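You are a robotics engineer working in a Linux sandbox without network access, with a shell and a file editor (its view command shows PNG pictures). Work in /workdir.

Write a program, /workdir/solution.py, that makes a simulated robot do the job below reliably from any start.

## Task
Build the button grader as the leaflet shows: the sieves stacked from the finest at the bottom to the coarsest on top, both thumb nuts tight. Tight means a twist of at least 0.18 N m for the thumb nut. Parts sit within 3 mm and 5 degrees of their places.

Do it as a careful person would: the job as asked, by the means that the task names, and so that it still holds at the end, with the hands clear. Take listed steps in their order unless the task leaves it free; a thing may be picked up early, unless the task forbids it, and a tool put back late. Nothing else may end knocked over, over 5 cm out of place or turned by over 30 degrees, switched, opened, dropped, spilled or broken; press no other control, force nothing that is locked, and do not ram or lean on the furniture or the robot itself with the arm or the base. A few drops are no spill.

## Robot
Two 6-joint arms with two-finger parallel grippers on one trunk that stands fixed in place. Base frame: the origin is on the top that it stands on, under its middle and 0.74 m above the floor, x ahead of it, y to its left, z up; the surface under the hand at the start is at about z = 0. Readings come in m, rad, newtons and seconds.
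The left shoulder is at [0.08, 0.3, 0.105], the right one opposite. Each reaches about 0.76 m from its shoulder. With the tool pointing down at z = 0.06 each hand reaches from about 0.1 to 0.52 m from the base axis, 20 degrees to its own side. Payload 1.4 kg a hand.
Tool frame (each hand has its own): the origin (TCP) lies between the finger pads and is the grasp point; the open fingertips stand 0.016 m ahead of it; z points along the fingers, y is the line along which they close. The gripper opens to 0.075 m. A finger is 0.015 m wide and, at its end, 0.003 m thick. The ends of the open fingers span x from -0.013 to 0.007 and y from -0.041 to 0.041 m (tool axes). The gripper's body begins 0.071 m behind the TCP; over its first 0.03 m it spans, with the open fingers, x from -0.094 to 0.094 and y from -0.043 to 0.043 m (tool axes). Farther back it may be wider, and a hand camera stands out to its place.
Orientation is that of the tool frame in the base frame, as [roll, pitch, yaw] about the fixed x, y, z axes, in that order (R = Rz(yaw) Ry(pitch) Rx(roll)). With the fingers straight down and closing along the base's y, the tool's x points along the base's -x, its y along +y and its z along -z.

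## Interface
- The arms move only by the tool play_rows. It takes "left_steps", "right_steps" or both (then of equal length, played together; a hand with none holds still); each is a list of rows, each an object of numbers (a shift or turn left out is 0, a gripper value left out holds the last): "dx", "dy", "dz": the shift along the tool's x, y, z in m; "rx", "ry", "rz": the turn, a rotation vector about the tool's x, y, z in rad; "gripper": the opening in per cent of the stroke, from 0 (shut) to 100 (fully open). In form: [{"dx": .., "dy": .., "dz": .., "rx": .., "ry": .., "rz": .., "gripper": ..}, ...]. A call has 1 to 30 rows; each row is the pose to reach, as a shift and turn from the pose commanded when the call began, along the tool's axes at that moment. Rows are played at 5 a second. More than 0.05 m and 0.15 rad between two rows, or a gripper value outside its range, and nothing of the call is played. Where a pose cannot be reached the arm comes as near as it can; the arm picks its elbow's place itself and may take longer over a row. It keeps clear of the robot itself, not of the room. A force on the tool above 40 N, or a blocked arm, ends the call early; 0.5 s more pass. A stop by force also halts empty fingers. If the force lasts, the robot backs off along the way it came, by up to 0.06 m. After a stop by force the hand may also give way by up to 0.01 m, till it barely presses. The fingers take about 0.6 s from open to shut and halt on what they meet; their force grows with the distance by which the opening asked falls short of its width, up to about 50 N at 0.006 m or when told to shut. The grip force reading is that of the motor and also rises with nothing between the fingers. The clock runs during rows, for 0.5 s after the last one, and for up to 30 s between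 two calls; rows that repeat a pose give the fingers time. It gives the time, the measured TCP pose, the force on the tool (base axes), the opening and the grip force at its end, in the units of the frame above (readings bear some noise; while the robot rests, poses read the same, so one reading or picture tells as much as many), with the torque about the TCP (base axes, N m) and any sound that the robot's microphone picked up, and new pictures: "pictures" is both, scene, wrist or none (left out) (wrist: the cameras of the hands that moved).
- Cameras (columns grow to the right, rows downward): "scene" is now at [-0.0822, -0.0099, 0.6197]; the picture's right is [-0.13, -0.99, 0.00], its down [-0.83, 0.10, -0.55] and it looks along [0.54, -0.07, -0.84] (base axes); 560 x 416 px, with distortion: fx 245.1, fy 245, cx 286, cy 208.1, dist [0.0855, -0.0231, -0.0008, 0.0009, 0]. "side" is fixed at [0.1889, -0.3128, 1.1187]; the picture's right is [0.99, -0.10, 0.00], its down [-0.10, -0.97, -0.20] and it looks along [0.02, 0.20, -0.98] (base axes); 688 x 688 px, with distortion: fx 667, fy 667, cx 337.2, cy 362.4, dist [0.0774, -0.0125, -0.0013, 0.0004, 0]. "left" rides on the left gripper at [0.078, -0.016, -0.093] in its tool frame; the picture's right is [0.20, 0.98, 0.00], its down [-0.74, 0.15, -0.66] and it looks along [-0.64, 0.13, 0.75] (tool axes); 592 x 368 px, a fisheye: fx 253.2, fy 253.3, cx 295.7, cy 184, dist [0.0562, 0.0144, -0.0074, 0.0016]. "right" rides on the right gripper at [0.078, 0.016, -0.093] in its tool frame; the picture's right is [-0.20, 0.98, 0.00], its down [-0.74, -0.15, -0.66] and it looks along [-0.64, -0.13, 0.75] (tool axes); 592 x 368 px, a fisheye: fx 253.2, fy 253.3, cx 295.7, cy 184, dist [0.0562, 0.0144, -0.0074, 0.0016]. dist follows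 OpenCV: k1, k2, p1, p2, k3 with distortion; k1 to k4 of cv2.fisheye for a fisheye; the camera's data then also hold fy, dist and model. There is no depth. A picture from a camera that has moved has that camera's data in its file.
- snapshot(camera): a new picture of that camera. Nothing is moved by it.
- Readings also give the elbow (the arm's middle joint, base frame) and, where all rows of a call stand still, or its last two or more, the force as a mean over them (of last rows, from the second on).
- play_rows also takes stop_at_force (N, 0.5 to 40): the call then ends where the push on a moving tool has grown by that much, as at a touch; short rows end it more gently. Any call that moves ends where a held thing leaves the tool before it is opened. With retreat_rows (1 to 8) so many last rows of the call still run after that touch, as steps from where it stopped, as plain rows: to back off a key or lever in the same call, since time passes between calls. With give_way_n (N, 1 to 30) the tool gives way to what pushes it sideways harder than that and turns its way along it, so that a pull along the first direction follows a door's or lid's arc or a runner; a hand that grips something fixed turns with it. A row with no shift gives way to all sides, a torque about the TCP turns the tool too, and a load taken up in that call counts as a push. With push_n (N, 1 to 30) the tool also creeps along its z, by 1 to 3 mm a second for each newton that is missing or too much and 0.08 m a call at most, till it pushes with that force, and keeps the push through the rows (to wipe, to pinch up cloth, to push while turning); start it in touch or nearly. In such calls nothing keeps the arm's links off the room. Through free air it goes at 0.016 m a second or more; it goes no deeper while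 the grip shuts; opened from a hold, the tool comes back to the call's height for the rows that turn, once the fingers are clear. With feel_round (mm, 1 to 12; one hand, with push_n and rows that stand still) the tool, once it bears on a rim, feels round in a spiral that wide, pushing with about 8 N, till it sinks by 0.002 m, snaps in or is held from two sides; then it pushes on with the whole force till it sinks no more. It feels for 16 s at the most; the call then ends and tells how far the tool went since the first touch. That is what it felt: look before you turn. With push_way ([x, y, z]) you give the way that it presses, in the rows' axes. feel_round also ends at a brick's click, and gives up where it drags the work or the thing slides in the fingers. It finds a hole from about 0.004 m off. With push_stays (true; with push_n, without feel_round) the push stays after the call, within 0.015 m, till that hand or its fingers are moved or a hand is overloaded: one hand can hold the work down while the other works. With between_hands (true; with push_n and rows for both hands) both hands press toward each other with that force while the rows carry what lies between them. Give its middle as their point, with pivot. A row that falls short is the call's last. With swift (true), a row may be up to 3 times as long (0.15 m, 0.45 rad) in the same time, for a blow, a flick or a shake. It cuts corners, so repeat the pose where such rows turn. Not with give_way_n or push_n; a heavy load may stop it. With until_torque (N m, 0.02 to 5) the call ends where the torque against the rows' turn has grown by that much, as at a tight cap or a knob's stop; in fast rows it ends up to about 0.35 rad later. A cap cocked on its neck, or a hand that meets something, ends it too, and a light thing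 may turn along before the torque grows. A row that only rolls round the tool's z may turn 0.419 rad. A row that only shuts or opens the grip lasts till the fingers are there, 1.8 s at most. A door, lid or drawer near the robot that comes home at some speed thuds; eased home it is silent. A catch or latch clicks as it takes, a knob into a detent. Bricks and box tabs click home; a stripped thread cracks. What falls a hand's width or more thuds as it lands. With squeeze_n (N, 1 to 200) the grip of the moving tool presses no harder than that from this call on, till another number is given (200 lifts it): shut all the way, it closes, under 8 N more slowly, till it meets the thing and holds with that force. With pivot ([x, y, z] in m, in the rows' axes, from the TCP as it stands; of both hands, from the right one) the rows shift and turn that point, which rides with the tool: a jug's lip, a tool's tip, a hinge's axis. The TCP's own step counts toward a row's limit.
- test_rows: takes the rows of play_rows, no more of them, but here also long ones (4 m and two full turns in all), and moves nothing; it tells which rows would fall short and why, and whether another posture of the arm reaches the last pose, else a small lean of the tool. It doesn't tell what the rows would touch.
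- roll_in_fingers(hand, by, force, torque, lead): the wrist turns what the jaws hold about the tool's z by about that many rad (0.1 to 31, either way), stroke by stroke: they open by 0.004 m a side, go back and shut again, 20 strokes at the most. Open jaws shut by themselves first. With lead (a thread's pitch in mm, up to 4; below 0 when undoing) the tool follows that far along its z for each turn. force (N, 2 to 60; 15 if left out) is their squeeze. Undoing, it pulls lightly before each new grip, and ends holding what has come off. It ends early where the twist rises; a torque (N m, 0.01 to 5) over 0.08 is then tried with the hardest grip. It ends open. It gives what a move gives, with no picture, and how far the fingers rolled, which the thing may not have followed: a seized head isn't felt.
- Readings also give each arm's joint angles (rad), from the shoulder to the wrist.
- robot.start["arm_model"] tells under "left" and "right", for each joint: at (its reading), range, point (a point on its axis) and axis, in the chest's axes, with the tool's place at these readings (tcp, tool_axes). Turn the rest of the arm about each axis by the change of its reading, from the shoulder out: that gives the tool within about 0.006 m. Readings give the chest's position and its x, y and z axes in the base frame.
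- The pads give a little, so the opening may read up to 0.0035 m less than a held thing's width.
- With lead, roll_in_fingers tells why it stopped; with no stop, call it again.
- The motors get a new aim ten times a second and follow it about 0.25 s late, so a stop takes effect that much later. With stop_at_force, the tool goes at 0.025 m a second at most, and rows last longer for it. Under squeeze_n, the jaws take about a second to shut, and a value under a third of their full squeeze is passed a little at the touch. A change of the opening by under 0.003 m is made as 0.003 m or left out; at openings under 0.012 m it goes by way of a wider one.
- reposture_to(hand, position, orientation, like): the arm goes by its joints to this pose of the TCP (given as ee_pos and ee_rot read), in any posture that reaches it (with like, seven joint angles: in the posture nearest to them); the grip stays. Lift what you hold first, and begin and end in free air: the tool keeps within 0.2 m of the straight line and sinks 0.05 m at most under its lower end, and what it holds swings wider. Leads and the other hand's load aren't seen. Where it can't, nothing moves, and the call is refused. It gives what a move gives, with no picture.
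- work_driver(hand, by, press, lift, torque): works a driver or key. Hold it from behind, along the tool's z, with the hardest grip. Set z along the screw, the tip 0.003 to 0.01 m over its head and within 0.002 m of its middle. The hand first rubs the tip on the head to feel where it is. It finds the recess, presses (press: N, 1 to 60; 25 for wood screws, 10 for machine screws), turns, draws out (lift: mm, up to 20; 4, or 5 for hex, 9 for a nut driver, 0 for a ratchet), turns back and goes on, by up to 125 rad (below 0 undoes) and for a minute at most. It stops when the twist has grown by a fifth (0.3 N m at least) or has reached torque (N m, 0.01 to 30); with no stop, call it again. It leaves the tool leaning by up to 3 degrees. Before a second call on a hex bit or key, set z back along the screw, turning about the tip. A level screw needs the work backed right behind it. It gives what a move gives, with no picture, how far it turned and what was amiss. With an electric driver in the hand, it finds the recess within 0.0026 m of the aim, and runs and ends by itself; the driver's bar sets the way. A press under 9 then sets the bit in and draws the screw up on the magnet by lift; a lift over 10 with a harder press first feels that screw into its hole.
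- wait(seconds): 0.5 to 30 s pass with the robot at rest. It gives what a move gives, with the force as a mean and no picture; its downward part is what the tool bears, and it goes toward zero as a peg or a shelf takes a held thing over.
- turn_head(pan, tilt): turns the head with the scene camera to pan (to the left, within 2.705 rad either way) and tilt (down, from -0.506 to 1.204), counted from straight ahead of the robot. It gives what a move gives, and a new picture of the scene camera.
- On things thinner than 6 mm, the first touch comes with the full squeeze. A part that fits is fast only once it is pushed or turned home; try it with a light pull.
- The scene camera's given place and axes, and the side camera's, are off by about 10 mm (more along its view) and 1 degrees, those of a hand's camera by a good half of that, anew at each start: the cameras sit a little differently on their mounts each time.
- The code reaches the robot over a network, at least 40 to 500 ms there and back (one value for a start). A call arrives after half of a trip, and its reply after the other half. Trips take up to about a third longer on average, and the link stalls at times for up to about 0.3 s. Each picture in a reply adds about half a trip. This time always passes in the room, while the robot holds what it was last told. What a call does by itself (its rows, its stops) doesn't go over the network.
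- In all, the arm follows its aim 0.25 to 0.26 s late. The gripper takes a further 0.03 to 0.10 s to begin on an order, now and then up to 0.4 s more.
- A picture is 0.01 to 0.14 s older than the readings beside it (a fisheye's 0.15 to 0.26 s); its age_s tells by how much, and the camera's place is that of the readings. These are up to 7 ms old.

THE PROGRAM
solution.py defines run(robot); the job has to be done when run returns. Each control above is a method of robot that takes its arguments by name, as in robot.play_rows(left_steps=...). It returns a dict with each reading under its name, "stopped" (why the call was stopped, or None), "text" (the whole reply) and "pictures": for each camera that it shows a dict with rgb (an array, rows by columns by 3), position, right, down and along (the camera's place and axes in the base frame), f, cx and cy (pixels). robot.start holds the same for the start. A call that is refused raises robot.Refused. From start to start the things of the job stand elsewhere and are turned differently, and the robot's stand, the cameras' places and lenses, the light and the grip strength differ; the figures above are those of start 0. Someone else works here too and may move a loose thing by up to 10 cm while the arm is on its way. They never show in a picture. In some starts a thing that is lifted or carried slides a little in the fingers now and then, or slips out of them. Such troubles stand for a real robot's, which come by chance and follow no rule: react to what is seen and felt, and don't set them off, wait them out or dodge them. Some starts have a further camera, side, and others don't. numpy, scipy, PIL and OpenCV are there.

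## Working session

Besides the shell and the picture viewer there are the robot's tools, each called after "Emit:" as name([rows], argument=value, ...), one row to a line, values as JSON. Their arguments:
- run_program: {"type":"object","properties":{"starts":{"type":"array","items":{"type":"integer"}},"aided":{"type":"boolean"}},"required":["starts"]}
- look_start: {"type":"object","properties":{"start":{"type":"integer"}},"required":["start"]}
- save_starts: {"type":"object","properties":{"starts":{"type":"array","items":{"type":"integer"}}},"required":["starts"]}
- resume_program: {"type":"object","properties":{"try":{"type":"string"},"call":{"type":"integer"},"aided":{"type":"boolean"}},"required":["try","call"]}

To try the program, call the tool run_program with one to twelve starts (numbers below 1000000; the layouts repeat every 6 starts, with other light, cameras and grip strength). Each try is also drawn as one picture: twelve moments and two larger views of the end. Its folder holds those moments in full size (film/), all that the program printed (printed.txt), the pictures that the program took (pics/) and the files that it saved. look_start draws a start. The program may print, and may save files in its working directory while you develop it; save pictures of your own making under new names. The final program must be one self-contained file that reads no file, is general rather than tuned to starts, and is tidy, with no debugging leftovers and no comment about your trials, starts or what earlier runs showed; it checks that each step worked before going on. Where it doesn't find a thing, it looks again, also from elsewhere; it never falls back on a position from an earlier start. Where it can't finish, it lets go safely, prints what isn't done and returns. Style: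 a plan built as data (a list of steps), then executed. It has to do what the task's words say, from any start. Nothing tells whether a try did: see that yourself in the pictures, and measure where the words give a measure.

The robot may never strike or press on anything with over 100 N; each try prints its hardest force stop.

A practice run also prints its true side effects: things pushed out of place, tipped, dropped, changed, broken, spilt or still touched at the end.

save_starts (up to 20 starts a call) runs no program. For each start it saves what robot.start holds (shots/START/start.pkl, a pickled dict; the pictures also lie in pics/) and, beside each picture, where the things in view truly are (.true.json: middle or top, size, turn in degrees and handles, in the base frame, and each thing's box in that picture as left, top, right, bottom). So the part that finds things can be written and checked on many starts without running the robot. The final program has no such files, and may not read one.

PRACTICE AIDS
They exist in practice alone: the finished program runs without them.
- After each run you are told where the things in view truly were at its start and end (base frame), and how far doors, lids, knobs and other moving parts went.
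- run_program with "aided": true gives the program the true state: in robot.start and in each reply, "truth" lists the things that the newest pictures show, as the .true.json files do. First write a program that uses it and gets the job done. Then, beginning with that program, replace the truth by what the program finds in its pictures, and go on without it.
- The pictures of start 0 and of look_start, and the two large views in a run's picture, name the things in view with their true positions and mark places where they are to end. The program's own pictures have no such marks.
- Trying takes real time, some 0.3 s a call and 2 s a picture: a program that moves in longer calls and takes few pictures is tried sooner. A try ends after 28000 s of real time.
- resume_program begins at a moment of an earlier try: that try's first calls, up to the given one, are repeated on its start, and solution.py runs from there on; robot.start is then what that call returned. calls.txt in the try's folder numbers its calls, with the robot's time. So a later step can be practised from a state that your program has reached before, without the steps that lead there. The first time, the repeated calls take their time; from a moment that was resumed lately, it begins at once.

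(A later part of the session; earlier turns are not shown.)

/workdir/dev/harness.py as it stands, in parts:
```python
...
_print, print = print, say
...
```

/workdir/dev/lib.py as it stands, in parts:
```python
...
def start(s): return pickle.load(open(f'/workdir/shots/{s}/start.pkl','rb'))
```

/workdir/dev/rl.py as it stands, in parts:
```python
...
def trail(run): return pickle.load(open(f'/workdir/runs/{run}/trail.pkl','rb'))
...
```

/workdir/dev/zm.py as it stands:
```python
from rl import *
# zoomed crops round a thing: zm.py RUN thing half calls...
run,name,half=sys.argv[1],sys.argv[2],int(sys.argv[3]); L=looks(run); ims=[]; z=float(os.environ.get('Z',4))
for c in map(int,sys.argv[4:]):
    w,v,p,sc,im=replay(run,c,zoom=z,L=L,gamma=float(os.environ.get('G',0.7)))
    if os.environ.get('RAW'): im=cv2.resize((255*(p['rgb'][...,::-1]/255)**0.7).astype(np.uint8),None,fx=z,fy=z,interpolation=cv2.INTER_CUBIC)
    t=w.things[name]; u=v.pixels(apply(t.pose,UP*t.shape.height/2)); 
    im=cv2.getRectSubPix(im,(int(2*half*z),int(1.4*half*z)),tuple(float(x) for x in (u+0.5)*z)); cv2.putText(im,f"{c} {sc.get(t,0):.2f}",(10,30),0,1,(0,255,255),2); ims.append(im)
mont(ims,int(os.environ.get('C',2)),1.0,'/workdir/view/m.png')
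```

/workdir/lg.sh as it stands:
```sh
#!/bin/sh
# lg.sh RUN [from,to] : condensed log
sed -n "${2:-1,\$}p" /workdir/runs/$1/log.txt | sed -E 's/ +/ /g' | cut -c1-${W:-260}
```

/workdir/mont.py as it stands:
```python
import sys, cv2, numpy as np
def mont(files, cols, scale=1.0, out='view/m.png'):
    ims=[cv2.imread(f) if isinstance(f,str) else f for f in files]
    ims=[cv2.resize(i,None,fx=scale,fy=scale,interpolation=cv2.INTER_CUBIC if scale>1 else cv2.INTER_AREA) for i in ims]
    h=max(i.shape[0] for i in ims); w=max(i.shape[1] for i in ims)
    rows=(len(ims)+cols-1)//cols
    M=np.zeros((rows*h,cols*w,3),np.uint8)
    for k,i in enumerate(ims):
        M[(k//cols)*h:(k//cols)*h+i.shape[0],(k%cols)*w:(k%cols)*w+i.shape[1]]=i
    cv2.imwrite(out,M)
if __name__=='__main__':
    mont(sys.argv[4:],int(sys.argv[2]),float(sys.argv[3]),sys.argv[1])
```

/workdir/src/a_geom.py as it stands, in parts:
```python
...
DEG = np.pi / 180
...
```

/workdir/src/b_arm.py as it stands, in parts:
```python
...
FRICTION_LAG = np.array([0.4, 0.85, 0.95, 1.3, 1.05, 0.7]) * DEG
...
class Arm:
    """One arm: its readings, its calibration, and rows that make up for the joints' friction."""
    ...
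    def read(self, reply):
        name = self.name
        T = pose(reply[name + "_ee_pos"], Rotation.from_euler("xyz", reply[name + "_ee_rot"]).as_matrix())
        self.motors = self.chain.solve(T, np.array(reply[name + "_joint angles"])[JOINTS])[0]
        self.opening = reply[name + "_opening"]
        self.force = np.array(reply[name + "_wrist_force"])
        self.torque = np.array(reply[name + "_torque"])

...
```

```bash
cd /workdir && W=210 ./lg.sh 025_start10 | awk -F'[][ ]' '$2>=425 && $2<=560' | grep -v "want"
```

```text
[425 796s] look left right base:0.95 white:0.57 blue:0.45 left washer:1.00 | left washer [ 3.1 2.5 -0.4] tilt 1.6/2; base [4.0 2.5 0.5] tilt 0.1/0 yaw 0.1;
[425 796s] hover [ 2.8 -2.8 4.2 0.6 -1.5 -0.4]
[429 800s] look left right base:0.96 white:0.55 left washer:1.00 | left washer [ 2.5 3.0 -0.9] tilt 0.5/1; base [4.0 2.6 0.5] tilt 0.1/0 yaw 0.1;
[429 800s] hover [ 1.0 0.6 2.6 0.2 -0.4 0.0]
[434 807s] look left right base:0.96 white:0.57 left washer:0.90 | left washer [ 3.5 2.1 -0.7] tilt 0.8/1; base [4.0 2.6 0.5] tilt 0.1/0 yaw 0.1;
[434 807s] hover [ 0.4 0.4 1.4 -0.7 -0.4 0.9]
[438 812s] look left right base:0.89 yellow:0.51 white:0.58 blue:0.47 left washer:1.00 | left washer [ 3.3 2.6 -0.4] tilt 1.6/2; base [4.1 2.6 0.5] tilt 0.1/0 yaw 0.1;
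[438 812s] tried -8.13 [np.float64(-0.07), np.float64(-0.02), np.float64(0.56), np.float64(0.85), np.float64(-0.19), np.float64(-0.05)]
[443 820s] look left right base:0.95 yellow:0.47 white:0.58 blue:0.49 left washer:0.74 | base [4.1 2.3 0.5] tilt 0.1/0 yaw 0.1; left washer [ 3.4 2.3 -0.9] tilt 0.9/0;
[443 820s] sits [-0.2 0.6 0.4] 0.82 0.54 0.74
[445 826s] STEP 13 put the right washer on t=826 pics=115 cpu=50 real=1098
[445 826s] chose 4.58 right 140.0 [-8.1 0.0 16.4 0.0 0.0 0.0]
[449 838s] look right right washer:0.90 | base [4.1 2.2 0.5] tilt 0.1/0 yaw 0.1; right washer [ 8.0 3.0 -0.4] tilt 0.0/0;
[452 842s] look right right washer:0.81 | base [4.1 2.2 0.5] tilt 0.1/0 yaw 0.1; right washer [ 8.2 3.6 -0.4] tilt 0.0/0;
[455 846s] look right right washer:0.82 | base [4.2 2.2 0.5] tilt 0.1/0 yaw 0.1; right washer [ 8.7 3.5 -0.4] tilt 0.0/0;
[462 860s] look right right washer:0.70 | right washer [ 7.5 3.0 -0.1] tilt 0.7/1; base [4.2 2.2 0.5] tilt 0.1/0 yaw 0.1;
[465 868s] look right base:0.92 right washer:1.00 | right washer [ 2.6 -2.1 0.8] tilt 2.1/1; base [3.7 1.2 0.5] tilt 0.0/0 yaw -0.0;
[470 880s] look right left base:0.91 green:0.54 white:0.50 right washer:1.00 | right washer [ 2.8 -3.1 0.7] tilt 1.5/1; base [4.1 1.7 0.5] tilt 0.0/0 yaw -0.1;
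[470 880s] hover [-1.1 -0.4 3.2 -0.1 -1.5 -0.2]
[475 886s] look right left base:0.94 white:0.52 right washer:1.00 | right washer [ 2.4 -3.1 0.8] tilt 1.5/0; base [4.3 1.9 0.5] tilt 0.0/0 yaw -0.1;
[475 886s] hover [-0.4 0.1 0.1 -0.2 -1.4 0.2]
[479 891s] look right left base:0.92 green:0.47 white:0.49 right washer:1.00 | right washer [ 2.1 -3.8 1.5] tilt 2.1/1; base [4.5 2.0 0.5] tilt 0.0/0 yaw -0.2;
[479 891s] tried 0.67 [np.float64(-0.18), np.float64(1.9), np.float64(0.15), np.float64(0.05), np.float64(-0.12), np.float64(-0.12)]
[484 898s] look right left base:0.96 white:0.51 right washer:0.94 | right washer [ 2.8 -4.8 1.0] tilt 0.5/1; base [4.5 2.0 0.5] tilt 0.0/0 yaw -0.2;
[484 898s] hover [ 0.1 0.4 2.9 -0.1 -0.5 -0.0]
[488 903s] look right left base:0.94 white:0.53 right washer:0.94 | right washer [ 1.9 -5.0 0.8] tilt 0.7/1; base [4.4 1.9 0.5] tilt 0.0/0 yaw -0.2;
[488 903s] hover [-0.3 0.7 -1.0 0.7 -0.1 -0.6]
[492 909s] look right left base:0.93 green:0.45 white:0.49 right washer:1.00 | right washer [ 2.3 -5.1 1.0] tilt 0.9/1; base [4.5 1.9 0.5] tilt 0.0/0 yaw -0.2;
[492 909s] tried 1.09 [np.float64(-0.15), np.float64(1.79), np.float64(0.15), np.float64(-0.16), np.float64(-0.14), np.float64(0.38)]
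[497 915s] look right left base:0.97 white:0.53 right washer:0.94 | right washer [ 2.6 -5.3 1.6] tilt 0.5/1; base [4.6 1.9 0.5] tilt 0.0/0 yaw -0.2;
[497 915s] hover [-0.9 0.6 2.3 0.5 -0.2 -0.1]
[502 922s] look right left base:0.94 white:0.46 right washer:1.00 | right washer [ 2.9 -5.8 1.6] tilt 0.1/1; base [4.6 1.8 0.5] tilt 0.0/0 yaw -0.2;
[502 922s] hover [-0.0 0.3 -0.8 0.1 0.0 0.2]
[506 927s] look right left base:0.94 white:0.53 right washer:0.94 | right washer [ 2.4 -5.8 1.0] tilt 0.5/1; base [4.5 1.9 0.5] tilt 0.0/0 yaw -0.2;
[506 927s] tried 1.15 [np.float64(-0.09), np.float64(2.18), np.float64(-0.04), np.float64(-0.01), np.float64(-0.16), np.float64(-0.04)]
[511 933s] look right left base:0.93 white:0.55 right washer:1.00 | right washer [ 2.4 -5.8 1.9] tilt 0.2/1; base [4.5 1.8 0.5] tilt 0.0/0 yaw -0.2;
[511 933s] hover [ 0.9 -0.6 -1.0 0.2 -0.1 -0.1]
[516 940s] look right left base:0.93 white:0.55 right washer:1.00 | right washer [ 2.7 -6.0 1.4] tilt 0.9/1; base [4.4 1.8 0.5] tilt 0.0/0 yaw -0.1;
[516 940s] hover [-0.3 0.8 -0.5 0.7 -0.5 0.0]
[520 945s] look right left base:0.92 white:0.53 right washer:1.00 | right washer [ 2.3 -5.3 1.7] tilt 0.8/1; base [4.4 1.7 0.5] tilt 0.0/0 yaw -0.1;
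[520 945s] hover [-0.1 0.0 -0.9 0.8 -0.4 -0.5]
[524 950s] look right left base:0.92 white:0.59 right washer:1.00 | right washer [ 2.4 -5.2 1.0] tilt 0.9/1; base [4.4 1.8 0.5] tilt 0.0/0 yaw -0.1;
[524 950s] tried 1.15 [np.float64(-0.05), np.float64(1.98), np.float64(0.02), np.float64(0.03), np.float64(-0.12), np.float64(0.14)]
[529 957s] look right left base:0.96 right washer:1.00 | right washer [ 2.5 -6.3 1.5] tilt 0.3/1; base [4.4 1.7 0.5] tilt 0.0/0 yaw -0.2;
[529 957s] hover [-0.9 1.3 -0.6 0.4 0.0 -0.3]
[533 962s] look right left base:0.94 right washer:1.00 | right washer [ 3.0 -6.2 1.4] tilt 0.5/2; base [4.4 1.7 0.5] tilt 0.0/0 yaw -0.1;
[533 962s] hover [-0.7 -0.2 -1.5 0.3 0.4 -0.6]
[537 967s] look right left base:0.93 white:0.49 right washer:1.00 | right washer [ 2.6 -5.8 1.0] tilt 0.4/0; base [4.5 1.7 0.5] tilt 0.0/0 yaw -0.1;
[537 967s] tried 1.13 [np.float64(-0.08), np.float64(1.91), np.float64(0.07), np.float64(0.07), np.float64(-0.12), np.float64(-0.11)]
[542 973s] look right left base:0.92 white:0.48 right washer:1.00 | right washer [ 2.4 -5.9 1.5] tilt 0.4/0; base [4.4 1.6 0.5] tilt 0.0/0 yaw -0.1;
[542 973s] hover [-0.2 -0.4 0.3 0.3 -0.3 -0.2]
[546 979s] look right left base:0.92 white:0.56 right washer:1.00 | right washer [ 2.7 -4.9 0.8] tilt 0.7/0; base [4.4 1.6 0.5] tilt 0.0/0 yaw -0.1;
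[546 979s] tried 0.9 [np.float64(0.18), np.float64(2.33), np.float64(0.28), np.float64(-0.62), np.float64(0.54), np.float64(0.27)]
[551 985s] look right left base:0.92 right washer:1.00 | right washer [ 3.2 -5.7 1.6] tilt 0.4/1; base [4.5 1.6 0.5] tilt 0.0/0 yaw -0.1;
[551 985s] hover [-0.8 0.6 -3.7 0.4 0.1 0.5]
[556 992s] look right left base:0.90 right washer:1.00 | right washer [ 2.8 -6.1 1.4] tilt 0.1/1; base [4.5 1.6 0.5] tilt 0.0/0 yaw -0.1;
[556 992s] hover [-0.2 0.0 -3.6 0.1 0.1 0.4]
```

```bash
cd /workdir && cat dev/vis.py | head -60; cat dev/lib.py | head -20; python3 dev/zm.py 025_start10 "right washer" 50 469 470 505 506
```

```text
from lib import *
from mont import mont
TRUE={'grader base':['base'],'catch pan':['pan'],'sieve':list(SIEVE_COLOURS),'grader lid':['lid'],'clamp bar':['bar'],'rubber washer':['washer 1','washer 2'],'thumb nut':['nut 1','nut 2']}
def truth_of(things):
    out={}; n={}
    for t in things:
        if t['name'] in TRUE:
            k=n.get(t['name'],0); n[t['name']]=k+1; out[TRUE[t['name']][k]]=t
    return out
def true_pose(t): return flat(t['centre'][0],t['centre'][1],t['foot_top_z'][0],t['yaw']*DEG)
def errs(scene,tr):
    o={}
    for t in scene.known():
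        c=apply(t.pose,UP*t.shape.height/2)
        o[t.name]=min([(c-v['centre'])*1000 for k,v in tr.items() if k.split()[0]==t.name.split()[-1]],key=norm,default=np.zeros(3))
    return o
def overlay(scene,view,rgb,zoom=2,mask=True,things=None,gamma=1.0):
    im=(255*(rgb[...,::-1]/255)**gamma).astype(np.uint8); im=cv2.resize(im,None,fx=zoom,fy=zoom,interpolation=cv2.INTER_CUBIC)
    if mask:
        c,_=cv2.findContours(cv2.resize(view.clear,None,fx=zoom,fy=zoom,interpolation=cv2.INTER_NEAREST),cv2.RETR_LIST,cv2.CHAIN_APPROX_NONE); cv2.drawContours(im,c,-1,(255,0,255),1)
    for t in things or scene.known():
        tr=Trace(view,t,scene.in_front(view,t) if isinstance(t,Thing) else [])
        if len(tr.pixels)==0: continue
        off,ok=view.edges(tr.pixels,tr.normals,tr.marks,2.0); ok=((ok>0)&(np.abs(off)<1.2)).any(1)
        for p,k,m in zip(tr.pixels,ok,tr.marks[:,7]): cv2.circle(im,tuple(np.round((p+0.5)*zoom-0.5).astype(int).tolist()),1,((255,255,0) if m==1 else (0,255,0)) if k else (0,0,255),-1)
    return im
def fresh(st):
    arms={h:Arm(h,st) for h in HANDS}; return arms,Scene(arms)
import glob, pickle, json, sys, os
sys.path.insert(0,'/workdir')
for _f in sorted(glob.glob('/workdir/src/*.py')): exec(compile(open(_f).read(),_f,'exec'))
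np.set_printoptions(precision=2,suppress=True,linewidth=200)
def start(s): return pickle.load(open(f'/workdir/shots/{s}/start.pkl','rb'))
```

View /workdir/view/m.png

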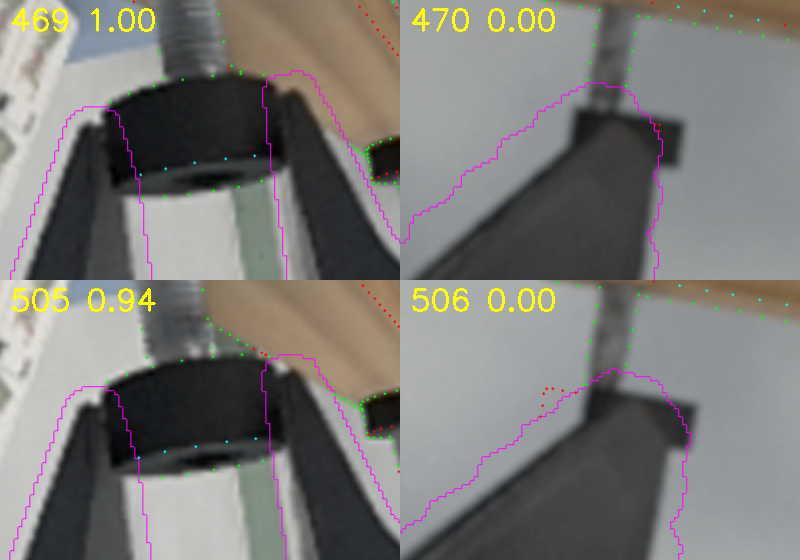

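```bash
cd /workdir && grep -h "chose\|Trying\|stroke " runs/025_start10/log.txt | tail -22 | cut -c1-150; echo; W=200 ./lg.sh 025_start7 | grep -v "want" | awk -F'[][ ]' '$2>=855 && $2<=990' | grep -v " look " | cut -c1-120
```

```text
[581 1027s] Trying to put the right washer on: the right washer does not go over its stud.
[587 1049s]    chose 4.66 right 140.0 [-8.1  0.0 16.4  0.0  0.0  0.0]
[749 1276s] Trying to put the right washer on: the right washer does not go over its stud.
[755 1297s]    chose 4.5 right 140.0 [-8.1  0.0 16.4  0.0  0.0  0.0]
[890 1491s] Trying to put the right washer on: the right washer does not go over its stud.
[896 1513s]    chose 4.89 right 135.0 [-8.8  0.0 15.6  0.0  0.0  0.0]
[942 1594s]    chose 5.61 left 140.0 [-8.1  0.0 18.4  0.0  0.0  0.0]
[1002 1708s]    chose 5.12 right 140.0 [-8.1  0.0 18.4  0.0  0.0  0.0]
[1073 1827s] Trying to start the right nut: the right nut cannot be lined up with its place.
[1073 1827s] Trying to start the right nut: the right hand cannot reach that far.
[1073 1827s] Trying to start the right nut: the right hand cannot reach that far.
[1073 1827s] Trying to start the right nut: the right hand cannot reach that far.
[1073 1827s] Trying to start the right nut: the right hand cannot reach that far.
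[1073 1827s] Trying to start the right nut: the right hand cannot reach that far.
[1073 1827s] Trying to start the right nut: the right hand cannot reach that far.
[1073 1827s] Trying to let go safely: the right hand cannot reach that far.
[1073 1827s] Trying to let go safely: the right hand cannot reach that far.
[1073 1827s] Trying to let go safely: the right hand cannot reach that far.
[1073 1827s] Trying to let go safely: the right hand cannot reach that far.
[1073 1827s] Trying to let go safely: the right hand cannot reach that far.
[1073 1827s] Trying to let go safely: the right hand cannot reach that far.
[1073 1827s] Trying to let go safely: the right hand cannot reach that far.

[857 1208s] hover [ 0.3 -0.4 0.5 0.2 -0.2 1.7]
[861 1216s] started 8.75 0.65
[864 1220s] sits [3.0 1.5 1.4] 9.79 4.07 0.81
[864 1220s] Trying to start the right nut: the right nut does not sit on its thread.
[865 1222s] chose 4.62 right 130.0 [-9.5 0.0 16.8 0.0 0.0 0.0]
[885 1248s] hover [-1.2 -1.2 2.1 0.4 0.3 -0.5]
[889 1252s] hover [-1.7 -0.5 1.5 0.5 0.5 -0.0]
[893 1256s] hover [-0.4 0.3 0.6 0.2 0.6 0.6]
[897 1264s] started 11.13 1.76
[904 1279s] hover [-1.1 -2.3 -2.0 0.8 0.2 -0.7]
[909 1284s] hover [ 1.7 1.0 0.6 -0.0 -1.0 -0.0]
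[914 1288s] hover [ 1.1 0.8 -0.2 -0.0 -0.7 0.3]
[919 1293s] hover [-1.5 -1.0 1.4 -0.9 -0.6 0.3]
[923 1297s] hover [-0.4 0.0 0.9 -0.2 -0.5 -0.1]
[928 1304s] started 11.1 1.02
[934 1315s] hover [ 0.5 1.4 2.2 0.7 -1.5 -0.2]
[939 1320s] hover [ 0.5 -0.4 1.2 0.2 -0.9 0.6]
[944 1327s] started 11.0 0.92
[950 1338s] hover [ 2.1 3.6 2.2 0.4 -2.1 0.1]
[954 1341s] hover [-1.3 -0.2 0.8 0.6 -0.4 0.4]
[958 1345s] hover [ 0.0 -0.4 0.2 0.2 -0.2 0.9]
[963 1352s] started 11.12 0.97
[965 1359s] Trying to start the right nut: the right nut does not catch its thread.
[965 1359s] Trying to start the right nut: the right hand cannot reach that far.
[965 1359s] Trying to start the right nut: the right hand cannot reach that far.
[965 1359s] Trying to start the right nut: the right hand cannot reach that far.
[965 1359s] Trying to start the right nut: the right hand cannot reach that far.
[965 1359s] Trying to start the right nut: the right hand cannot reach that far.
[965 1359s] STEP None let go safely t=1359 pics=269 cpu=103 real=2069
[965 1359s] Trying to let go safely: the right hand cannot reach that far.
[965 1359s] Trying to let go safely: the right hand cannot reach that far.
[965 1359s] Trying to let go safely: the right hand cannot reach that far.
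[965 1359s] Trying to let go safely: the right hand cannot reach that far.
[965 1359s] Trying to let go safely: the right hand cannot reach that far.
[965 1359s] Trying to let go safely: the right hand cannot reach that far.
[965 1359s] Trying to let go safely: the right hand cannot reach that far.
[965 1359s] Not done: start the right nut; tighten the left nut; tighten the right nut; take the hands clear.
[965 1359s] END t=1359 pics=269 cpu=103 real=2069
```

```bash
cd /workdir && cat dev/fr.py; cat dev/nj.py; cat dev/fr4.py; python3 - <<'E'
import sys; sys.path.insert(0,'dev')
from lib import *
a=Arm('left',start(0)); print(a.chain.low/DEG,a.chain.high/DEG)
E
```

```text
from rl import *
np.set_printoptions(precision=2,floatmode='fixed',suppress=True,linewidth=240)
# rebuild the true commanded pose through the whole trail
out={}
for run in sys.argv[1:]:
    L=looks(run); w=thaw(L[min(L)]['state']); T=trail(run)
    st=pickle.load(open(f"/workdir/shots/{run.split('start')[1]}/start.pkl",'rb'))
    for hand in HANDS:
        arm=Arm(hand,st); cmd=arm.motors.copy(); prev=arm.motors.copy(); rec=[]
        for c,name,kw,r in T:
            if hand+'_ee_pos' not in r: continue
            arm.read(r)
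            if name=='play_rows' and hand+'_steps' in kw:
                S=arm.chain.forward(cmd); rows=kw[hand+'_steps']
                P=np.array([S@twist(np.array([row[k] for k in ('dx','dy','dz','rx','ry','rz')])) for row in rows])
                q=[]; seed=cmd
                for p in P: seed=arm.chain.solve(p,seed)[0]; q.append(seed)
                q=np.array(q)
                rec.append(dict(c=c,q=q,cmd=cmd,prev=prev,now=arm.motors.copy(),kw={k:v for k,v in kw.items() if 'steps' not in k},stop=r.get('stopped')))
                cmd=arm.motors.copy() if r.get('stopped') else q[-1]
            prev=arm.motors.copy()
        out[run,hand]=rec
pickle.dump(out,open('/workdir/dev/fr.pkl','wb'))
from rl import *
np.set_printoptions(precision=2,floatmode='fixed',suppress=True,linewidth=240)
run,a,b,hand=sys.argv[1],int(sys.argv[2]),int(sys.argv[3]),sys.argv[4]
L=looks(run); w=thaw(L[min(L)]['state']); arm=w.arms[hand]; T=trail(run)
cmd=None; prev=None
# rebuild commanded pose from the state saved at looks
for c,name,kw,r in T:
    if c in L:
        x=thaw(L[c]['state']).arms[hand] if a-12<=c<=b else None
        if x is not None: cmd=x.motors+x.lag; prev=x.motors
    if name=='play_rows' and hand+'_steps' in kw and cmd is not None and c<=b:
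        S=arm.chain.forward(cmd); rows=kw[hand+'_steps']
        P=np.array([S@twist(np.array([row[k] for k in ('dx','dy','dz','rx','ry','rz')])) for row in rows])
        q=arm.chain.solve(P,cmd)[0]; arm.read(r)
        if c>=a: print(c,len(rows),'lag0',(cmd-prev)/DEG,'peak',(q[min(1,len(q)-1)]-prev)/DEG,'end',(q[-1]-prev)/DEG,'moved',(arm.motors-prev)/DEG,'F',arm.force.round(0),r.get('stopped') or '')
        cmd=q[-1]; prev=arm.motors
import pickle,numpy as np
np.set_printoptions(precision=2,floatmode='fixed',suppress=True,linewidth=240)
D=np.pi/180
F=np.array([0.4, 0.85, 0.95, 1.3, 1.05, 0.7])
out=pickle.load(open('/workdir/dev/fr.pkl','rb'))
rows=[]
for k,rec in out.items():
    if k==('025_start11','left'): continue
    for r in rec:
        if len(r['q'])!=4 or r['stop'] or r['kw']: continue
        q=(r['q']-r['q'][0])/D; m=(r['now']-r['prev'])/D; z=(r['q'][0]-r['prev'])/D
        for j in range(6):
            if abs(q[1,j])>0.2 and abs(q[1,j])>abs(q[3,j])+0.2:
                s=np.sign(q[1,j])
                rows.append((j,s,abs(q[3,j]),abs(q[1,j]),m[j]*s,z[j]*s,int(k[0].split('start')[1])*2+(k[1]=='left'),r['c']))
R=np.array(rows)
for j in (1,3,4,5):
    A=R[(R[:,0]==j)&(R[:,2]<0.9)]
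    print('joint',j,'offset sd',A[:,5].std())
    for lo,hi in ((-3,-0.6),(-0.6,-0.3),(-0.3,0),(0,0.3),(0.3,0.6),(0.6,3)):
        B=A[(A[:,5]>=lo)&(A[:,5]<hi)]
        if len(B): print('  ',lo,hi,len(B),f'peak {B[:,3].mean():.2f} want {B[:,2].mean():.2f} got {B[:,4].mean():.2f} sd {np.std(B[:,4]-B[:,2]):.2f}')
    X=np.c_[np.ones(len(A)),A[:,2],A[:,3],A[:,5]]
    b=np.linalg.lstsq(X,A[:,4],rcond=None)[0]; print('  fit',b,'res',np.std(X@b-A[:,4]))
for key,a,b in ((15,173,222),(19,314,356),(19,380,424)):
    print(key); 
    for j in (1,4,0): print(j,R[(R[:,6]==key)&(R[:,0]==j)&(R[:,7]>=a)&(R[:,7]<=b)][:8,[1,2,3,4,5]].T)
[-148.  -88.    2.  -88.    2. -118.] [173. 118. 175.  88. 178. 118.]
```

```bash
cd /workdir && cat > dev/fr5.py <<'E'
import pickle,numpy as np
np.set_printoptions(precision=2,floatmode='fixed',suppress=True,linewidth=240)
D=np.pi/180
out=pickle.load(open('/workdir/dev/fr.pkl','rb'))
rows=[]
for k,rec in out.items():
    if k==('025_start11','left'): continue
    for i,r in enumerate(rec):
        if len(r['q'])==4 or r['stop'] or r['kw']: continue
        if i+1<len(rec) and rec[i+1]['c']==r['c']+1 and len(r['q'])>14: continue
        q=np.vstack([r['cmd'],r['q']])/D; m=(r['now']-r['prev'])/D; lag=(r['q'][-1]-r['now'])/D
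        for j in range(6):
            d=np.diff(q[:,j]); s=np.sign(q[-1,j]-q[0,j])
            if (d*s<-0.03).any() or abs(m[j])<0.05: continue
            rows.append((j,s,abs(m[j]),lag[j],abs(d[-1]),abs(d[-3:]).mean(),int(k[0].split('start')[1])*2+(k[1]=='left'),r['c'],len(d)))
R=np.array(rows)
for j in range(6):
    print('joint',j)
    for lo,hi in ((0.05,0.5),(0.5,1.5),(1.5,4),(4,12),(12,200)):
        A=R[(R[:,0]==j)&(R[:,2]>=lo)&(R[:,2]<hi)]
        print('  ',lo,hi,*(f"{s:+.0f}: n{len(B)} med {np.median(B[:,3]):.2f} q10 {np.quantile(B[:,3],.1):.2f} q90 {np.quantile(B[:,3],.9):.2f} |" for s in (1,-1) for B in [A[A[:,1]==s]] if len(B)>2))
    A=R[(R[:,0]==j)&(R[:,2]>1.5)]
    print('   per arm mid',np.array([ (np.median(A[(A[:,6]==k)&(A[:,1]>0),3])+np.median(A[(A[:,6]==k)&(A[:,1]<0),3]))/2 for k in np.unique(A[:,6])]))
    print('   per arm F  ',np.array([ (np.median(A[(A[:,6]==k)&(A[:,1]>0),3])-np.median(A[(A[:,6]==k)&(A[:,1]<0),3]))/2 for k in np.unique(A[:,6])]))
E
python3 dev/fr5.py; python3 dev/fr4.py | head -40
```

```text
joint 0
   0.05 0.5 +1: n132 med 0.10 q10 -0.15 q90 0.41 | -1: n143 med -0.07 q10 -0.49 q90 0.19 |
   0.5 1.5 +1: n38 med 0.32 q10 0.07 q90 0.56 | -1: n82 med -0.38 q10 -0.61 q90 -0.19 |
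   1.5 4 +1: n7 med 0.47 q10 0.37 q90 0.57 | -1: n16 med -0.42 q10 -0.77 q90 -0.21 |
   4 12 +1: n11 med 0.43 q10 0.21 q90 9.90 | -1: n6 med -0.42 q10 -0.68 q90 -0.15 |
   12 200 +1: n223 med 0.42 q10 0.18 q90 0.89 | -1: n286 med -0.46 q10 -0.70 q90 -0.24 |
   per arm mid [ 0.02 -0.03  0.12 -0.09 -0.09  0.13  0.00 -0.01  0.01 -0.09  0.01]
   per arm F   [0.39 0.33 0.55 0.43 0.39 0.73 0.46 0.43 0.38 0.39 0.55]
joint 1
   0.05 0.5 +1: n61 med 0.81 q10 -0.63 q90 1.42 | -1: n38 med -1.46 q10 -2.01 q90 -0.24 |
   0.5 1.5 +1: n94 med 1.01 q10 0.32 q90 1.42 | -1: n49 med -1.45 q10 -1.90 q90 -1.04 |
   1.5 4 +1: n126 med 0.89 q10 0.46 q90 1.26 | -1: n116 med -1.24 q10 -1.86 q90 -0.43 |
   4 12 +1: n54 med 0.84 q10 0.44 q90 1.25 | -1: n68 med -1.04 q10 -1.60 q90 -0.66 |
   12 200 +1: n72 med 1.03 q10 0.62 q90 1.49 | -1: n98 med -0.87 q10 -1.20 q90 -0.46 |
   per arm mid [-0.07  0.01 -0.12 -0.03 -0.04 -0.00 -0.11  0.12 -0.05 -0.02 -0.15]
   per arm F   [0.91 0.92 0.89 0.96 0.90 0.94 0.99 0.92 1.09 0.98 1.01]
joint 2
   0.05 0.5 +1: n28 med 0.08 q10 -0.24 q90 0.88 | -1: n54 med -0.26 q10 -1.09 q90 0.15 |
   0.5 1.5 +1: n35 med 0.92 q10 0.56 q90 1.55 | -1: n17 med -0.99 q10 -1.22 q90 0.46 |
   1.5 4 +1: n40 med 0.90 q10 0.53 q90 1.08 | -1: n9 med -0.97 q10 -1.65 q90 13.59 |
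   4 12 +1: n188 med 0.90 q10 0.58 q90 1.28 | -1: n165 med -1.46 q10 -1.83 q90 -1.08 |
   12 200 +1: n120 med 0.90 q10 0.60 q90 1.23 | -1: n95 med -1.33 q10 -1.77 q90 -0.96 |
   per arm mid [-0.34 -0.26 -0.18 -0.24 -0.24 -0.52 -0.11 -0.26 -0.17 -0.29 -0.05]
   per arm F   [1.20 1.04 1.18 1.20 1.23 1.24 1.07 1.06 1.17 1.29 1.11]
joint 3
   0.05 0.5 +1: n64 med -0.24 q10 -1.03 q90 0.93 | -1: n36 med -0.49 q10 -1.51 q90 0.09 |
   0.5 1.5 +1: n25 med 0.24 q10 -1.26 q90 1.09 | -1: n25 med -1.23 q10 -1.74 q90 -0.66 |
   1.5 4 +1: n20 med 1.21 q10 -15.19 q90 1.63 | -1: n23 med -1.34 q10 -1.89 q90 -1.01 |
   4 12 +1: n103 med 1.46 q10 1.16 q90 1.82 | -1: n201 med -1.59 q10 -2.01 q90 -1.15 |
   12 200 +1: n149 med 1.37 q10 0.99 q90 1.79 | -1: n106 med -1.68 q10 -2.19 q90 -1.22 |
   per arm mid [-0.11 -0.07 -0.09 -0.15 -0.12  0.16 -0.16 -0.02 -0.07 -0.19 -0.28]
   per arm F   [1.25 1.49 1.52 1.45 1.68 1.38 1.49 1.44 1.63 1.55 1.54]
joint 4
   0.05 0.5 +1: n137 med 0.27 q10 -0.23 q90 1.07 | -1: n151 med -0.20 q10 -1.14 q90 0.39 |
   0.5 1.5 +1: n81 med 0.95 q10 0.39 q90 1.21 | -1: n77 med -1.00 q10 -1.28 q90 -0.57 |
   1.5 4 +1: n32 med 0.88 q10 -0.12 q90 1.19 | -1: n45 med -0.89 q10 -1.31 q90 0.05 |
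   4 12 +1: n20 med 1.02 q10 0.64 q90 3.24 | -1: n22 med -1.07 q10 -1.45 q90 -0.84 |
   12 200 +1: n114 med 1.34 q10 0.88 q90 2.20 | -1: n164 med -1.34 q10 -1.71 q90 -0.95 |
   per arm mid [-0.09  0.01  0.28 -0.00 -0.17  0.68 -0.01  0.03  0.06 -0.07 -0.19]
   per arm F   [1.05 1.29 1.29 0.94 1.22 1.45 1.14 1.16 0.90 1.14 1.45]
joint 5
   0.05 0.5 +1: n166 med 0.26 q10 -0.19 q90 0.81 | -1: n146 med -0.30 q10 -0.91 q90 0.39 |
   0.5 1.5 +1: n67 med 0.75 q10 0.20 q90 1.00 | -1: n83 med -0.74 q10 -1.00 q90 -0.28 |
   1.5 4 +1: n26 med 0.61 q10 -0.79 q90 1.07 | -1: n31 med -0.70 q10 -0.90 q90 0.83 |
   4 12 +1: n20 med 0.53 q10 -0.83 q90 1.01 | -1: n17 med -0.88 q10 -1.08 q90 -0.30 |
   12 200 +1: n130 med 1.28 q10 0.79 q90 3.06 | -1: n161 med -1.50 q10 -2.00 q90 -0.89 |
   per arm mid [-0.23  0.19  0.41  0.01 -0.32  1.08  0.06 -0.65 -0.00 -0.06 -0.31]
   per arm F   [1.70 1.21 1.37 0.82 1.21 1.92 1.02 0.12 0.97 1.06 1.34]
joint 1 offset sd 0.6972695326883736
   -3 -0.6 162 peak 2.78 want 0.48 got 0.04 sd 0.17
   -0.6 -0.3 106 peak 2.51 want 0.44 got 0.17 sd 0.24
   -0.3 0 120 peak 2.22 want 0.37 got 0.27 sd 0.33
   0 0.3 96 peak 2.27 want 0.39 got 0.30 sd 0.33
   0.3 0.6 47 peak 2.42 want 0.46 got 0.40 sd 0.39
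   0.6 3 19 peak 2.18 want 0.34 got 0.59 sd 0.49
  fit [ 0.43  0.51 -0.16  0.14] res 0.269153987791773
joint 3 offset sd 0.9430941272638066
   -3 -0.6 86 peak 2.99 want 0.35 got 0.17 sd 0.21
   -0.6 -0.3 134 peak 2.89 want 0.33 got 0.18 sd 0.22
   -0.3 0 121 peak 2.77 want 0.32 got 0.29 sd 0.21
   0 0.3 94 peak 2.75 want 0.32 got 0.35 sd 0.25
   0.3 0.6 60 peak 2.87 want 0.32 got 0.28 sd 0.33
   0.6 3 25 peak 3.01 want 0.36 got 0.45 sd 0.42
  fit [0.09 0.33 0.03 0.05] res 0.2386803875910414
joint 4 offset sd 2.2418660865992392
   -3 -0.6 94 peak 2.94 want 0.40 got 0.06 sd 0.19
   -0.6 -0.3 95 peak 2.41 want 0.32 got 0.11 sd 0.19
   -0.3 0 216 peak 2.37 want 0.30 got 0.19 sd 0.21
   0 0.3 130 peak 2.30 want 0.29 got 0.38 sd 0.21
   0.3 0.6 32 peak 2.28 want 0.27 got 0.55 sd 0.16
   0.6 3 15 peak 2.40 want 0.25 got 0.70 sd 0.35
  fit [ 0.33  0.48 -0.10  0.01] res 0.2455378234883679
joint 5 offset sd 2.073521415304454
   -3 -0.6 104 peak 2.10 want 0.39 got -0.01 sd 0.19
   -0.6 -0.3 86 peak 1.93 want 0.36 got 0.11 sd 0.19
   -0.3 0 283 peak 1.85 want 0.32 got 0.17 sd 0.16
   0 0.3 171 peak 1.81 want 0.31 got 0.31 sd 0.19
   0.3 0.6 25 peak 1.90 want 0.34 got 0.50 sd 0.20
   0.6 3 25 peak 1.98 want 0.37 got 1.12 sd 0.31
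  fit [0.06 0.41 0.01 0.03] res 0.25246705625054516
15
1 [[-1.00 -1.00 -1.00 -1.00 -1.00 -1.00 -1.00 -1.00]
 [ 0.48  0.52  0.52  0.50  0.50  0.46  0.51  0.51]
 [ 2.07  2.44  2.65  2.85  3.01  3.04  3.12  3.11]
 [-0.07  0.07 -0.04 -0.02  0.05  0.01 -0.00  0.00]
 [-0.44 -0.44 -0.44 -0.44 -0.44 -0.44 -0.44 -0.44]]
4 [[-1.00 -1.00  1.00 -1.00 -1.00 -1.00 -1.00]
 [ 0.58  0.34  0.13  0.14  0.14  0.12  0.15]
```

```bash
cd /workdir && cat > dev/fr6.py <<'E'
from rl import *
np.set_printoptions(precision=2,floatmode='fixed',suppress=True,linewidth=240)
D=np.pi/180
out=pickle.load(open('/workdir/dev/fr.pkl','rb'))
rows=[]
for k,rec in out.items():
    if k==('025_start11','left'): continue
    T={c:(n,kw,r) for c,n,kw,r in trail(k[0])}
    arm=Arm(k[1],start(int(k[0].split('start')[1])))
    print(k,'stops',[(r['c'],r['stop'][:40]) for r in rec if r['stop']][:5])
    for i,r in enumerate(rec):
        if len(r['q'])==4 or r['stop'] or r['kw']: continue
        if T.get(r['c']+1,('',))[0]!='wait' or r['c']+2 not in T: continue
        arm.read(T[r['c']+2][2]); now=arm.motors
        q=np.vstack([r['cmd'],r['q']])/D; m=(now-r['prev'])/D; lag=(r['q'][-1]-now)/D
        for j in range(6):
            d=np.diff(q[:,j]); s=np.sign(q[-1,j]-q[0,j])
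            if (d*s<-0.03).any() or abs(m[j])<0.05: continue
            rows.append((j,s,abs(m[j]),lag[j],(now-r['now'])[j]/D,0,int(k[0].split('start')[1])*2+(k[1]=='left'),r['c'],len(d)))
R=np.array(rows)
for j in range(6):
    print('joint',j)
    for lo,hi in ((0.5,1.5),(1.5,4),(4,12),(12,200)):
        A=R[(R[:,0]==j)&(R[:,2]>=lo)&(R[:,2]<hi)]
        print('  ',lo,hi,*(f"{s:+.0f}: n{len(B)} med {np.median(B[:,3]):.2f} q10 {np.quantile(B[:,3],.1):.2f} q90 {np.quantile(B[:,3],.9):.2f} creep {np.median(B[:,4]):.2f} |" for s in (1,-1) for B in [A[A[:,1]==s]] if len(B)>2))
E
python3 dev/fr6.py
```

```text
('025_start6', 'left') stops [(827, 'stopped in row 19 (left hand): the held ')]Traceback (most recent call last):
  File "/workdir/dev/fr6.py", line 14, in <module>
    arm.read(T[r['c']+2][2]); now=arm.motors
    ~~~~~~~~^^^^^^^^^^^^^^^^
  File "/workdir/src/b_arm.py", line 94, in read
    T = pose(reply[name + "_ee_pos"], Rotation.from_euler("xyz", reply[name + "_ee_rot"]).as_matrix())
             ~~~~~^^^^^^^^^^^^^^^^^^
KeyError: 'left_ee_pos'
```

```bash
cd /workdir && sed -i "s/arm.read(T\[r\['c'\]+2\]\[2\])/arm.read(T[r['c']+1][2])/" dev/fr6.py && python3 dev/fr6.py
```

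```text
('025_start6', 'left') stops [(827, 'stopped in row 19 (left hand): the held ')]
('025_start6', 'right') stops []
('025_start7', 'left') stops []
('025_start7', 'right') stops []
('025_start8', 'left') stops []
('025_start8', 'right') stops [(703, 'stopped in row 7 (right hand): the held '), (1115, 'stopped in row 2 (right hand): the held ')]
('025_start9', 'left') stops []
('025_start9', 'right') stops []
('025_start10', 'left') stops []
('025_start10', 'right') stops []
('025_start11', 'right') stops [(124, 'stopped in row 6 (right hand): the held ')]
joint 0
   0.5 1.5 +1: n35 med 0.32 q10 0.07 q90 0.55 creep 0.01 | -1: n73 med -0.37 q10 -0.60 q90 -0.18 creep -0.02 |
   1.5 4 +1: n7 med 0.43 q10 0.24 q90 0.55 creep 0.03 | -1: n13 med -0.39 q10 -0.63 q90 -0.06 creep -0.03 |
   4 12 +1: n7 med 0.49 q10 0.34 q90 16.22 creep 0.06 | -1: n7 med -0.47 q10 -0.60 q90 -0.15 creep -0.05 |
   12 200 +1: n207 med 0.38 q10 0.14 q90 0.89 creep 0.03 | -1: n188 med -0.42 q10 -0.63 q90 -0.18 creep -0.03 |
joint 1
   0.5 1.5 +1: n57 med 0.94 q10 0.21 q90 1.50 creep 0.02 | -1: n28 med -1.36 q10 -1.86 q90 -0.82 creep -0.04 |
   1.5 4 +1: n69 med 0.85 q10 0.37 q90 1.23 creep 0.02 | -1: n93 med -1.26 q10 -1.94 q90 -0.58 creep -0.02 |
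   4 12 +1: n38 med 0.87 q10 0.52 q90 1.19 creep 0.00 | -1: n54 med -1.00 q10 -1.60 q90 -0.54 creep -0.01 |
   12 200 +1: n62 med 1.02 q10 0.71 q90 1.47 creep 0.02 | -1: n42 med -0.68 q10 -1.33 q90 -0.41 creep -0.03 |
joint 2
   0.5 1.5 +1: n31 med 0.87 q10 0.34 q90 1.51 creep 0.05 | -1: n10 med -0.94 q10 -1.37 q90 -0.46 creep -0.05 |
   1.5 4 +1: n40 med 0.88 q10 0.54 q90 1.19 creep 0.03 | -1: n3 med -0.98 q10 -1.09 q90 0.27 creep 0.01 |
   4 12 +1: n165 med 0.85 q10 0.57 q90 1.20 creep 0.05 | -1: n77 med -1.43 q10 -1.80 q90 -1.15 creep -0.06 |
   12 200 +1: n86 med 0.85 q10 0.57 q90 1.16 creep 0.03 | -1: n56 med -1.36 q10 -1.67 q90 -1.13 creep -0.05 |
joint 3
   0.5 1.5 +1: n21 med 0.68 q10 -0.73 q90 1.07 creep 0.00 | -1: n19 med -1.14 q10 -1.68 q90 -0.65 creep -0.12 |
   1.5 4 +1: n4 med 1.31 q10 1.15 q90 1.52 creep 0.02 | -1: n20 med -1.31 q10 -1.75 q90 -1.06 creep -0.09 |
   4 12 +1: n16 med 1.17 q10 0.95 q90 1.54 creep 0.10 | -1: n185 med -1.41 q10 -1.90 q90 -0.94 creep -0.22 |
   12 200 +1: n111 med 1.09 q10 0.59 q90 1.48 creep 0.30 | -1: n72 med -1.33 q10 -1.57 q90 -0.97 creep -0.31 |
joint 4
   0.5 1.5 +1: n71 med 0.92 q10 0.57 q90 1.22 creep 0.01 | -1: n61 med -0.96 q10 -1.20 q90 -0.55 creep -0.05 |
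   1.5 4 +1: n25 med 0.87 q10 0.62 q90 1.22 creep 0.02 | -1: n32 med -0.78 q10 -1.17 q90 0.07 creep -0.02 |
   4 12 +1: n10 med 0.91 q10 0.60 q90 1.22 creep 0.11 | -1: n18 med -0.93 q10 -1.28 q90 -0.80 creep -0.06 |
   12 200 +1: n95 med 1.18 q10 0.74 q90 2.04 creep 0.20 | -1: n147 med -1.09 q10 -1.44 q90 -0.70 creep -0.26 |
joint 5
   0.5 1.5 +1: n51 med 0.68 q10 0.27 q90 0.99 creep 0.02 | -1: n65 med -0.69 q10 -0.94 q90 -0.40 creep -0.03 |
   1.5 4 +1: n17 med 0.66 q10 -0.61 q90 0.92 creep 0.03 | -1: n30 med -0.72 q10 -0.93 q90 0.87 creep -0.01 |
   4 12 +1: n8 med 0.77 q10 0.46 q90 0.97 creep 0.09 | -1: n10 med -0.74 q10 -1.04 q90 -0.05 creep -0.01 |
   12 200 +1: n105 med 0.85 q10 0.50 q90 2.34 creep 0.46 | -1: n145 med -0.91 q10 -1.26 q90 -0.57 creep -0.67 |
```

```bash
cd /workdir && cat > dev/fr7.py <<'E'
from rl import *
np.set_printoptions(precision=2,floatmode='fixed',suppress=True,linewidth=240)
D=np.pi/180
out=pickle.load(open('/workdir/dev/fr.pkl','rb'))
S=[]
for k,rec in out.items():
    T={c:(n,kw,r) for c,n,kw,r in trail(k[0])}
    arm=Arm(k[1],start(int(k[0].split('start')[1]))); seq=[]; path=[]
    for i,r in enumerate(rec):
        if len(r['q'])==4 or r['stop'] or r['kw']: path=[]; continue
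        path+=list(r['q'])
        if i+1<len(rec) and rec[i+1]['c']==r['c']+1:
            continue
        p=np.array([r['cmd']]+path)/D; path=[]
        if r['c']+1 not in T or k[1]+'_ee_pos' not in T[r['c']+1][2]: continue
        arm.read(T[r['c']+1][2]); lag=(r['q'][-1]-arm.motors)/D
        way=np.zeros(6)
        for q in p: way=np.where(np.abs(p[-1]-q)>1.5+2*FRICTION_LAG/D,np.sign(p[-1]-q),way)
        seq.append((way,lag))
    S.append(seq)
for F in (FRICTION_LAG/D,np.array([0.38,0.95,1.12,1.28,1.0,0.78])):
  for g in (0.02,0.1,0.2,0.3,0.45,0.6):
    E=[]
    for seq in S:
        d=np.zeros(6)
        for way,lag in seq:
            e=np.where(way!=0,lag-d-way*F,np.nan); E.append(e)
            d+=np.nan_to_num(g*e+(1-g)*np.sign(e)*np.maximum(np.abs(e)-0.9,0))
    E=np.abs(E); print(g,np.nanmedian(E,0)*1.48,np.nanquantile(E,0.9,0))
E
python3 dev/fr7.py
```

```text
0.02 [0.23 0.48 0.38 0.43 0.39 0.43] [0.51 1.02 0.77 0.91 0.88 0.92]
0.1 [0.21 0.42 0.33 0.38 0.33 0.35] [0.42 0.98 0.65 0.84 0.75 0.88]
0.2 [0.20 0.40 0.33 0.35 0.29 0.32] [0.43 0.94 0.64 0.79 0.73 0.87]
0.3 [0.20 0.42 0.34 0.37 0.29 0.33] [0.43 0.99 0.63 0.76 0.72 0.85]
0.45 [0.21 0.43 0.36 0.38 0.28 0.33] [0.46 0.99 0.65 0.77 0.73 0.85]
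0.6 [0.21 0.46 0.37 0.37 0.30 0.35] [0.48 1.02 0.65 0.78 0.81 0.93]
0.02 [0.22 0.48 0.38 0.43 0.40 0.42] [0.51 1.01 0.75 0.92 0.82 0.93]
0.1 [0.20 0.41 0.34 0.37 0.34 0.34] [0.44 0.97 0.66 0.84 0.74 0.91]
0.2 [0.20 0.41 0.33 0.35 0.29 0.31] [0.43 0.96 0.61 0.79 0.69 0.85]
0.3 [0.20 0.41 0.34 0.36 0.28 0.32] [0.44 0.99 0.62 0.77 0.71 0.81]
0.45 [0.21 0.41 0.34 0.37 0.29 0.33] [0.46 0.99 0.62 0.76 0.73 0.84]
0.6 [0.21 0.43 0.34 0.37 0.31 0.34] [0.47 1.01 0.64 0.75 0.73 0.87]
```

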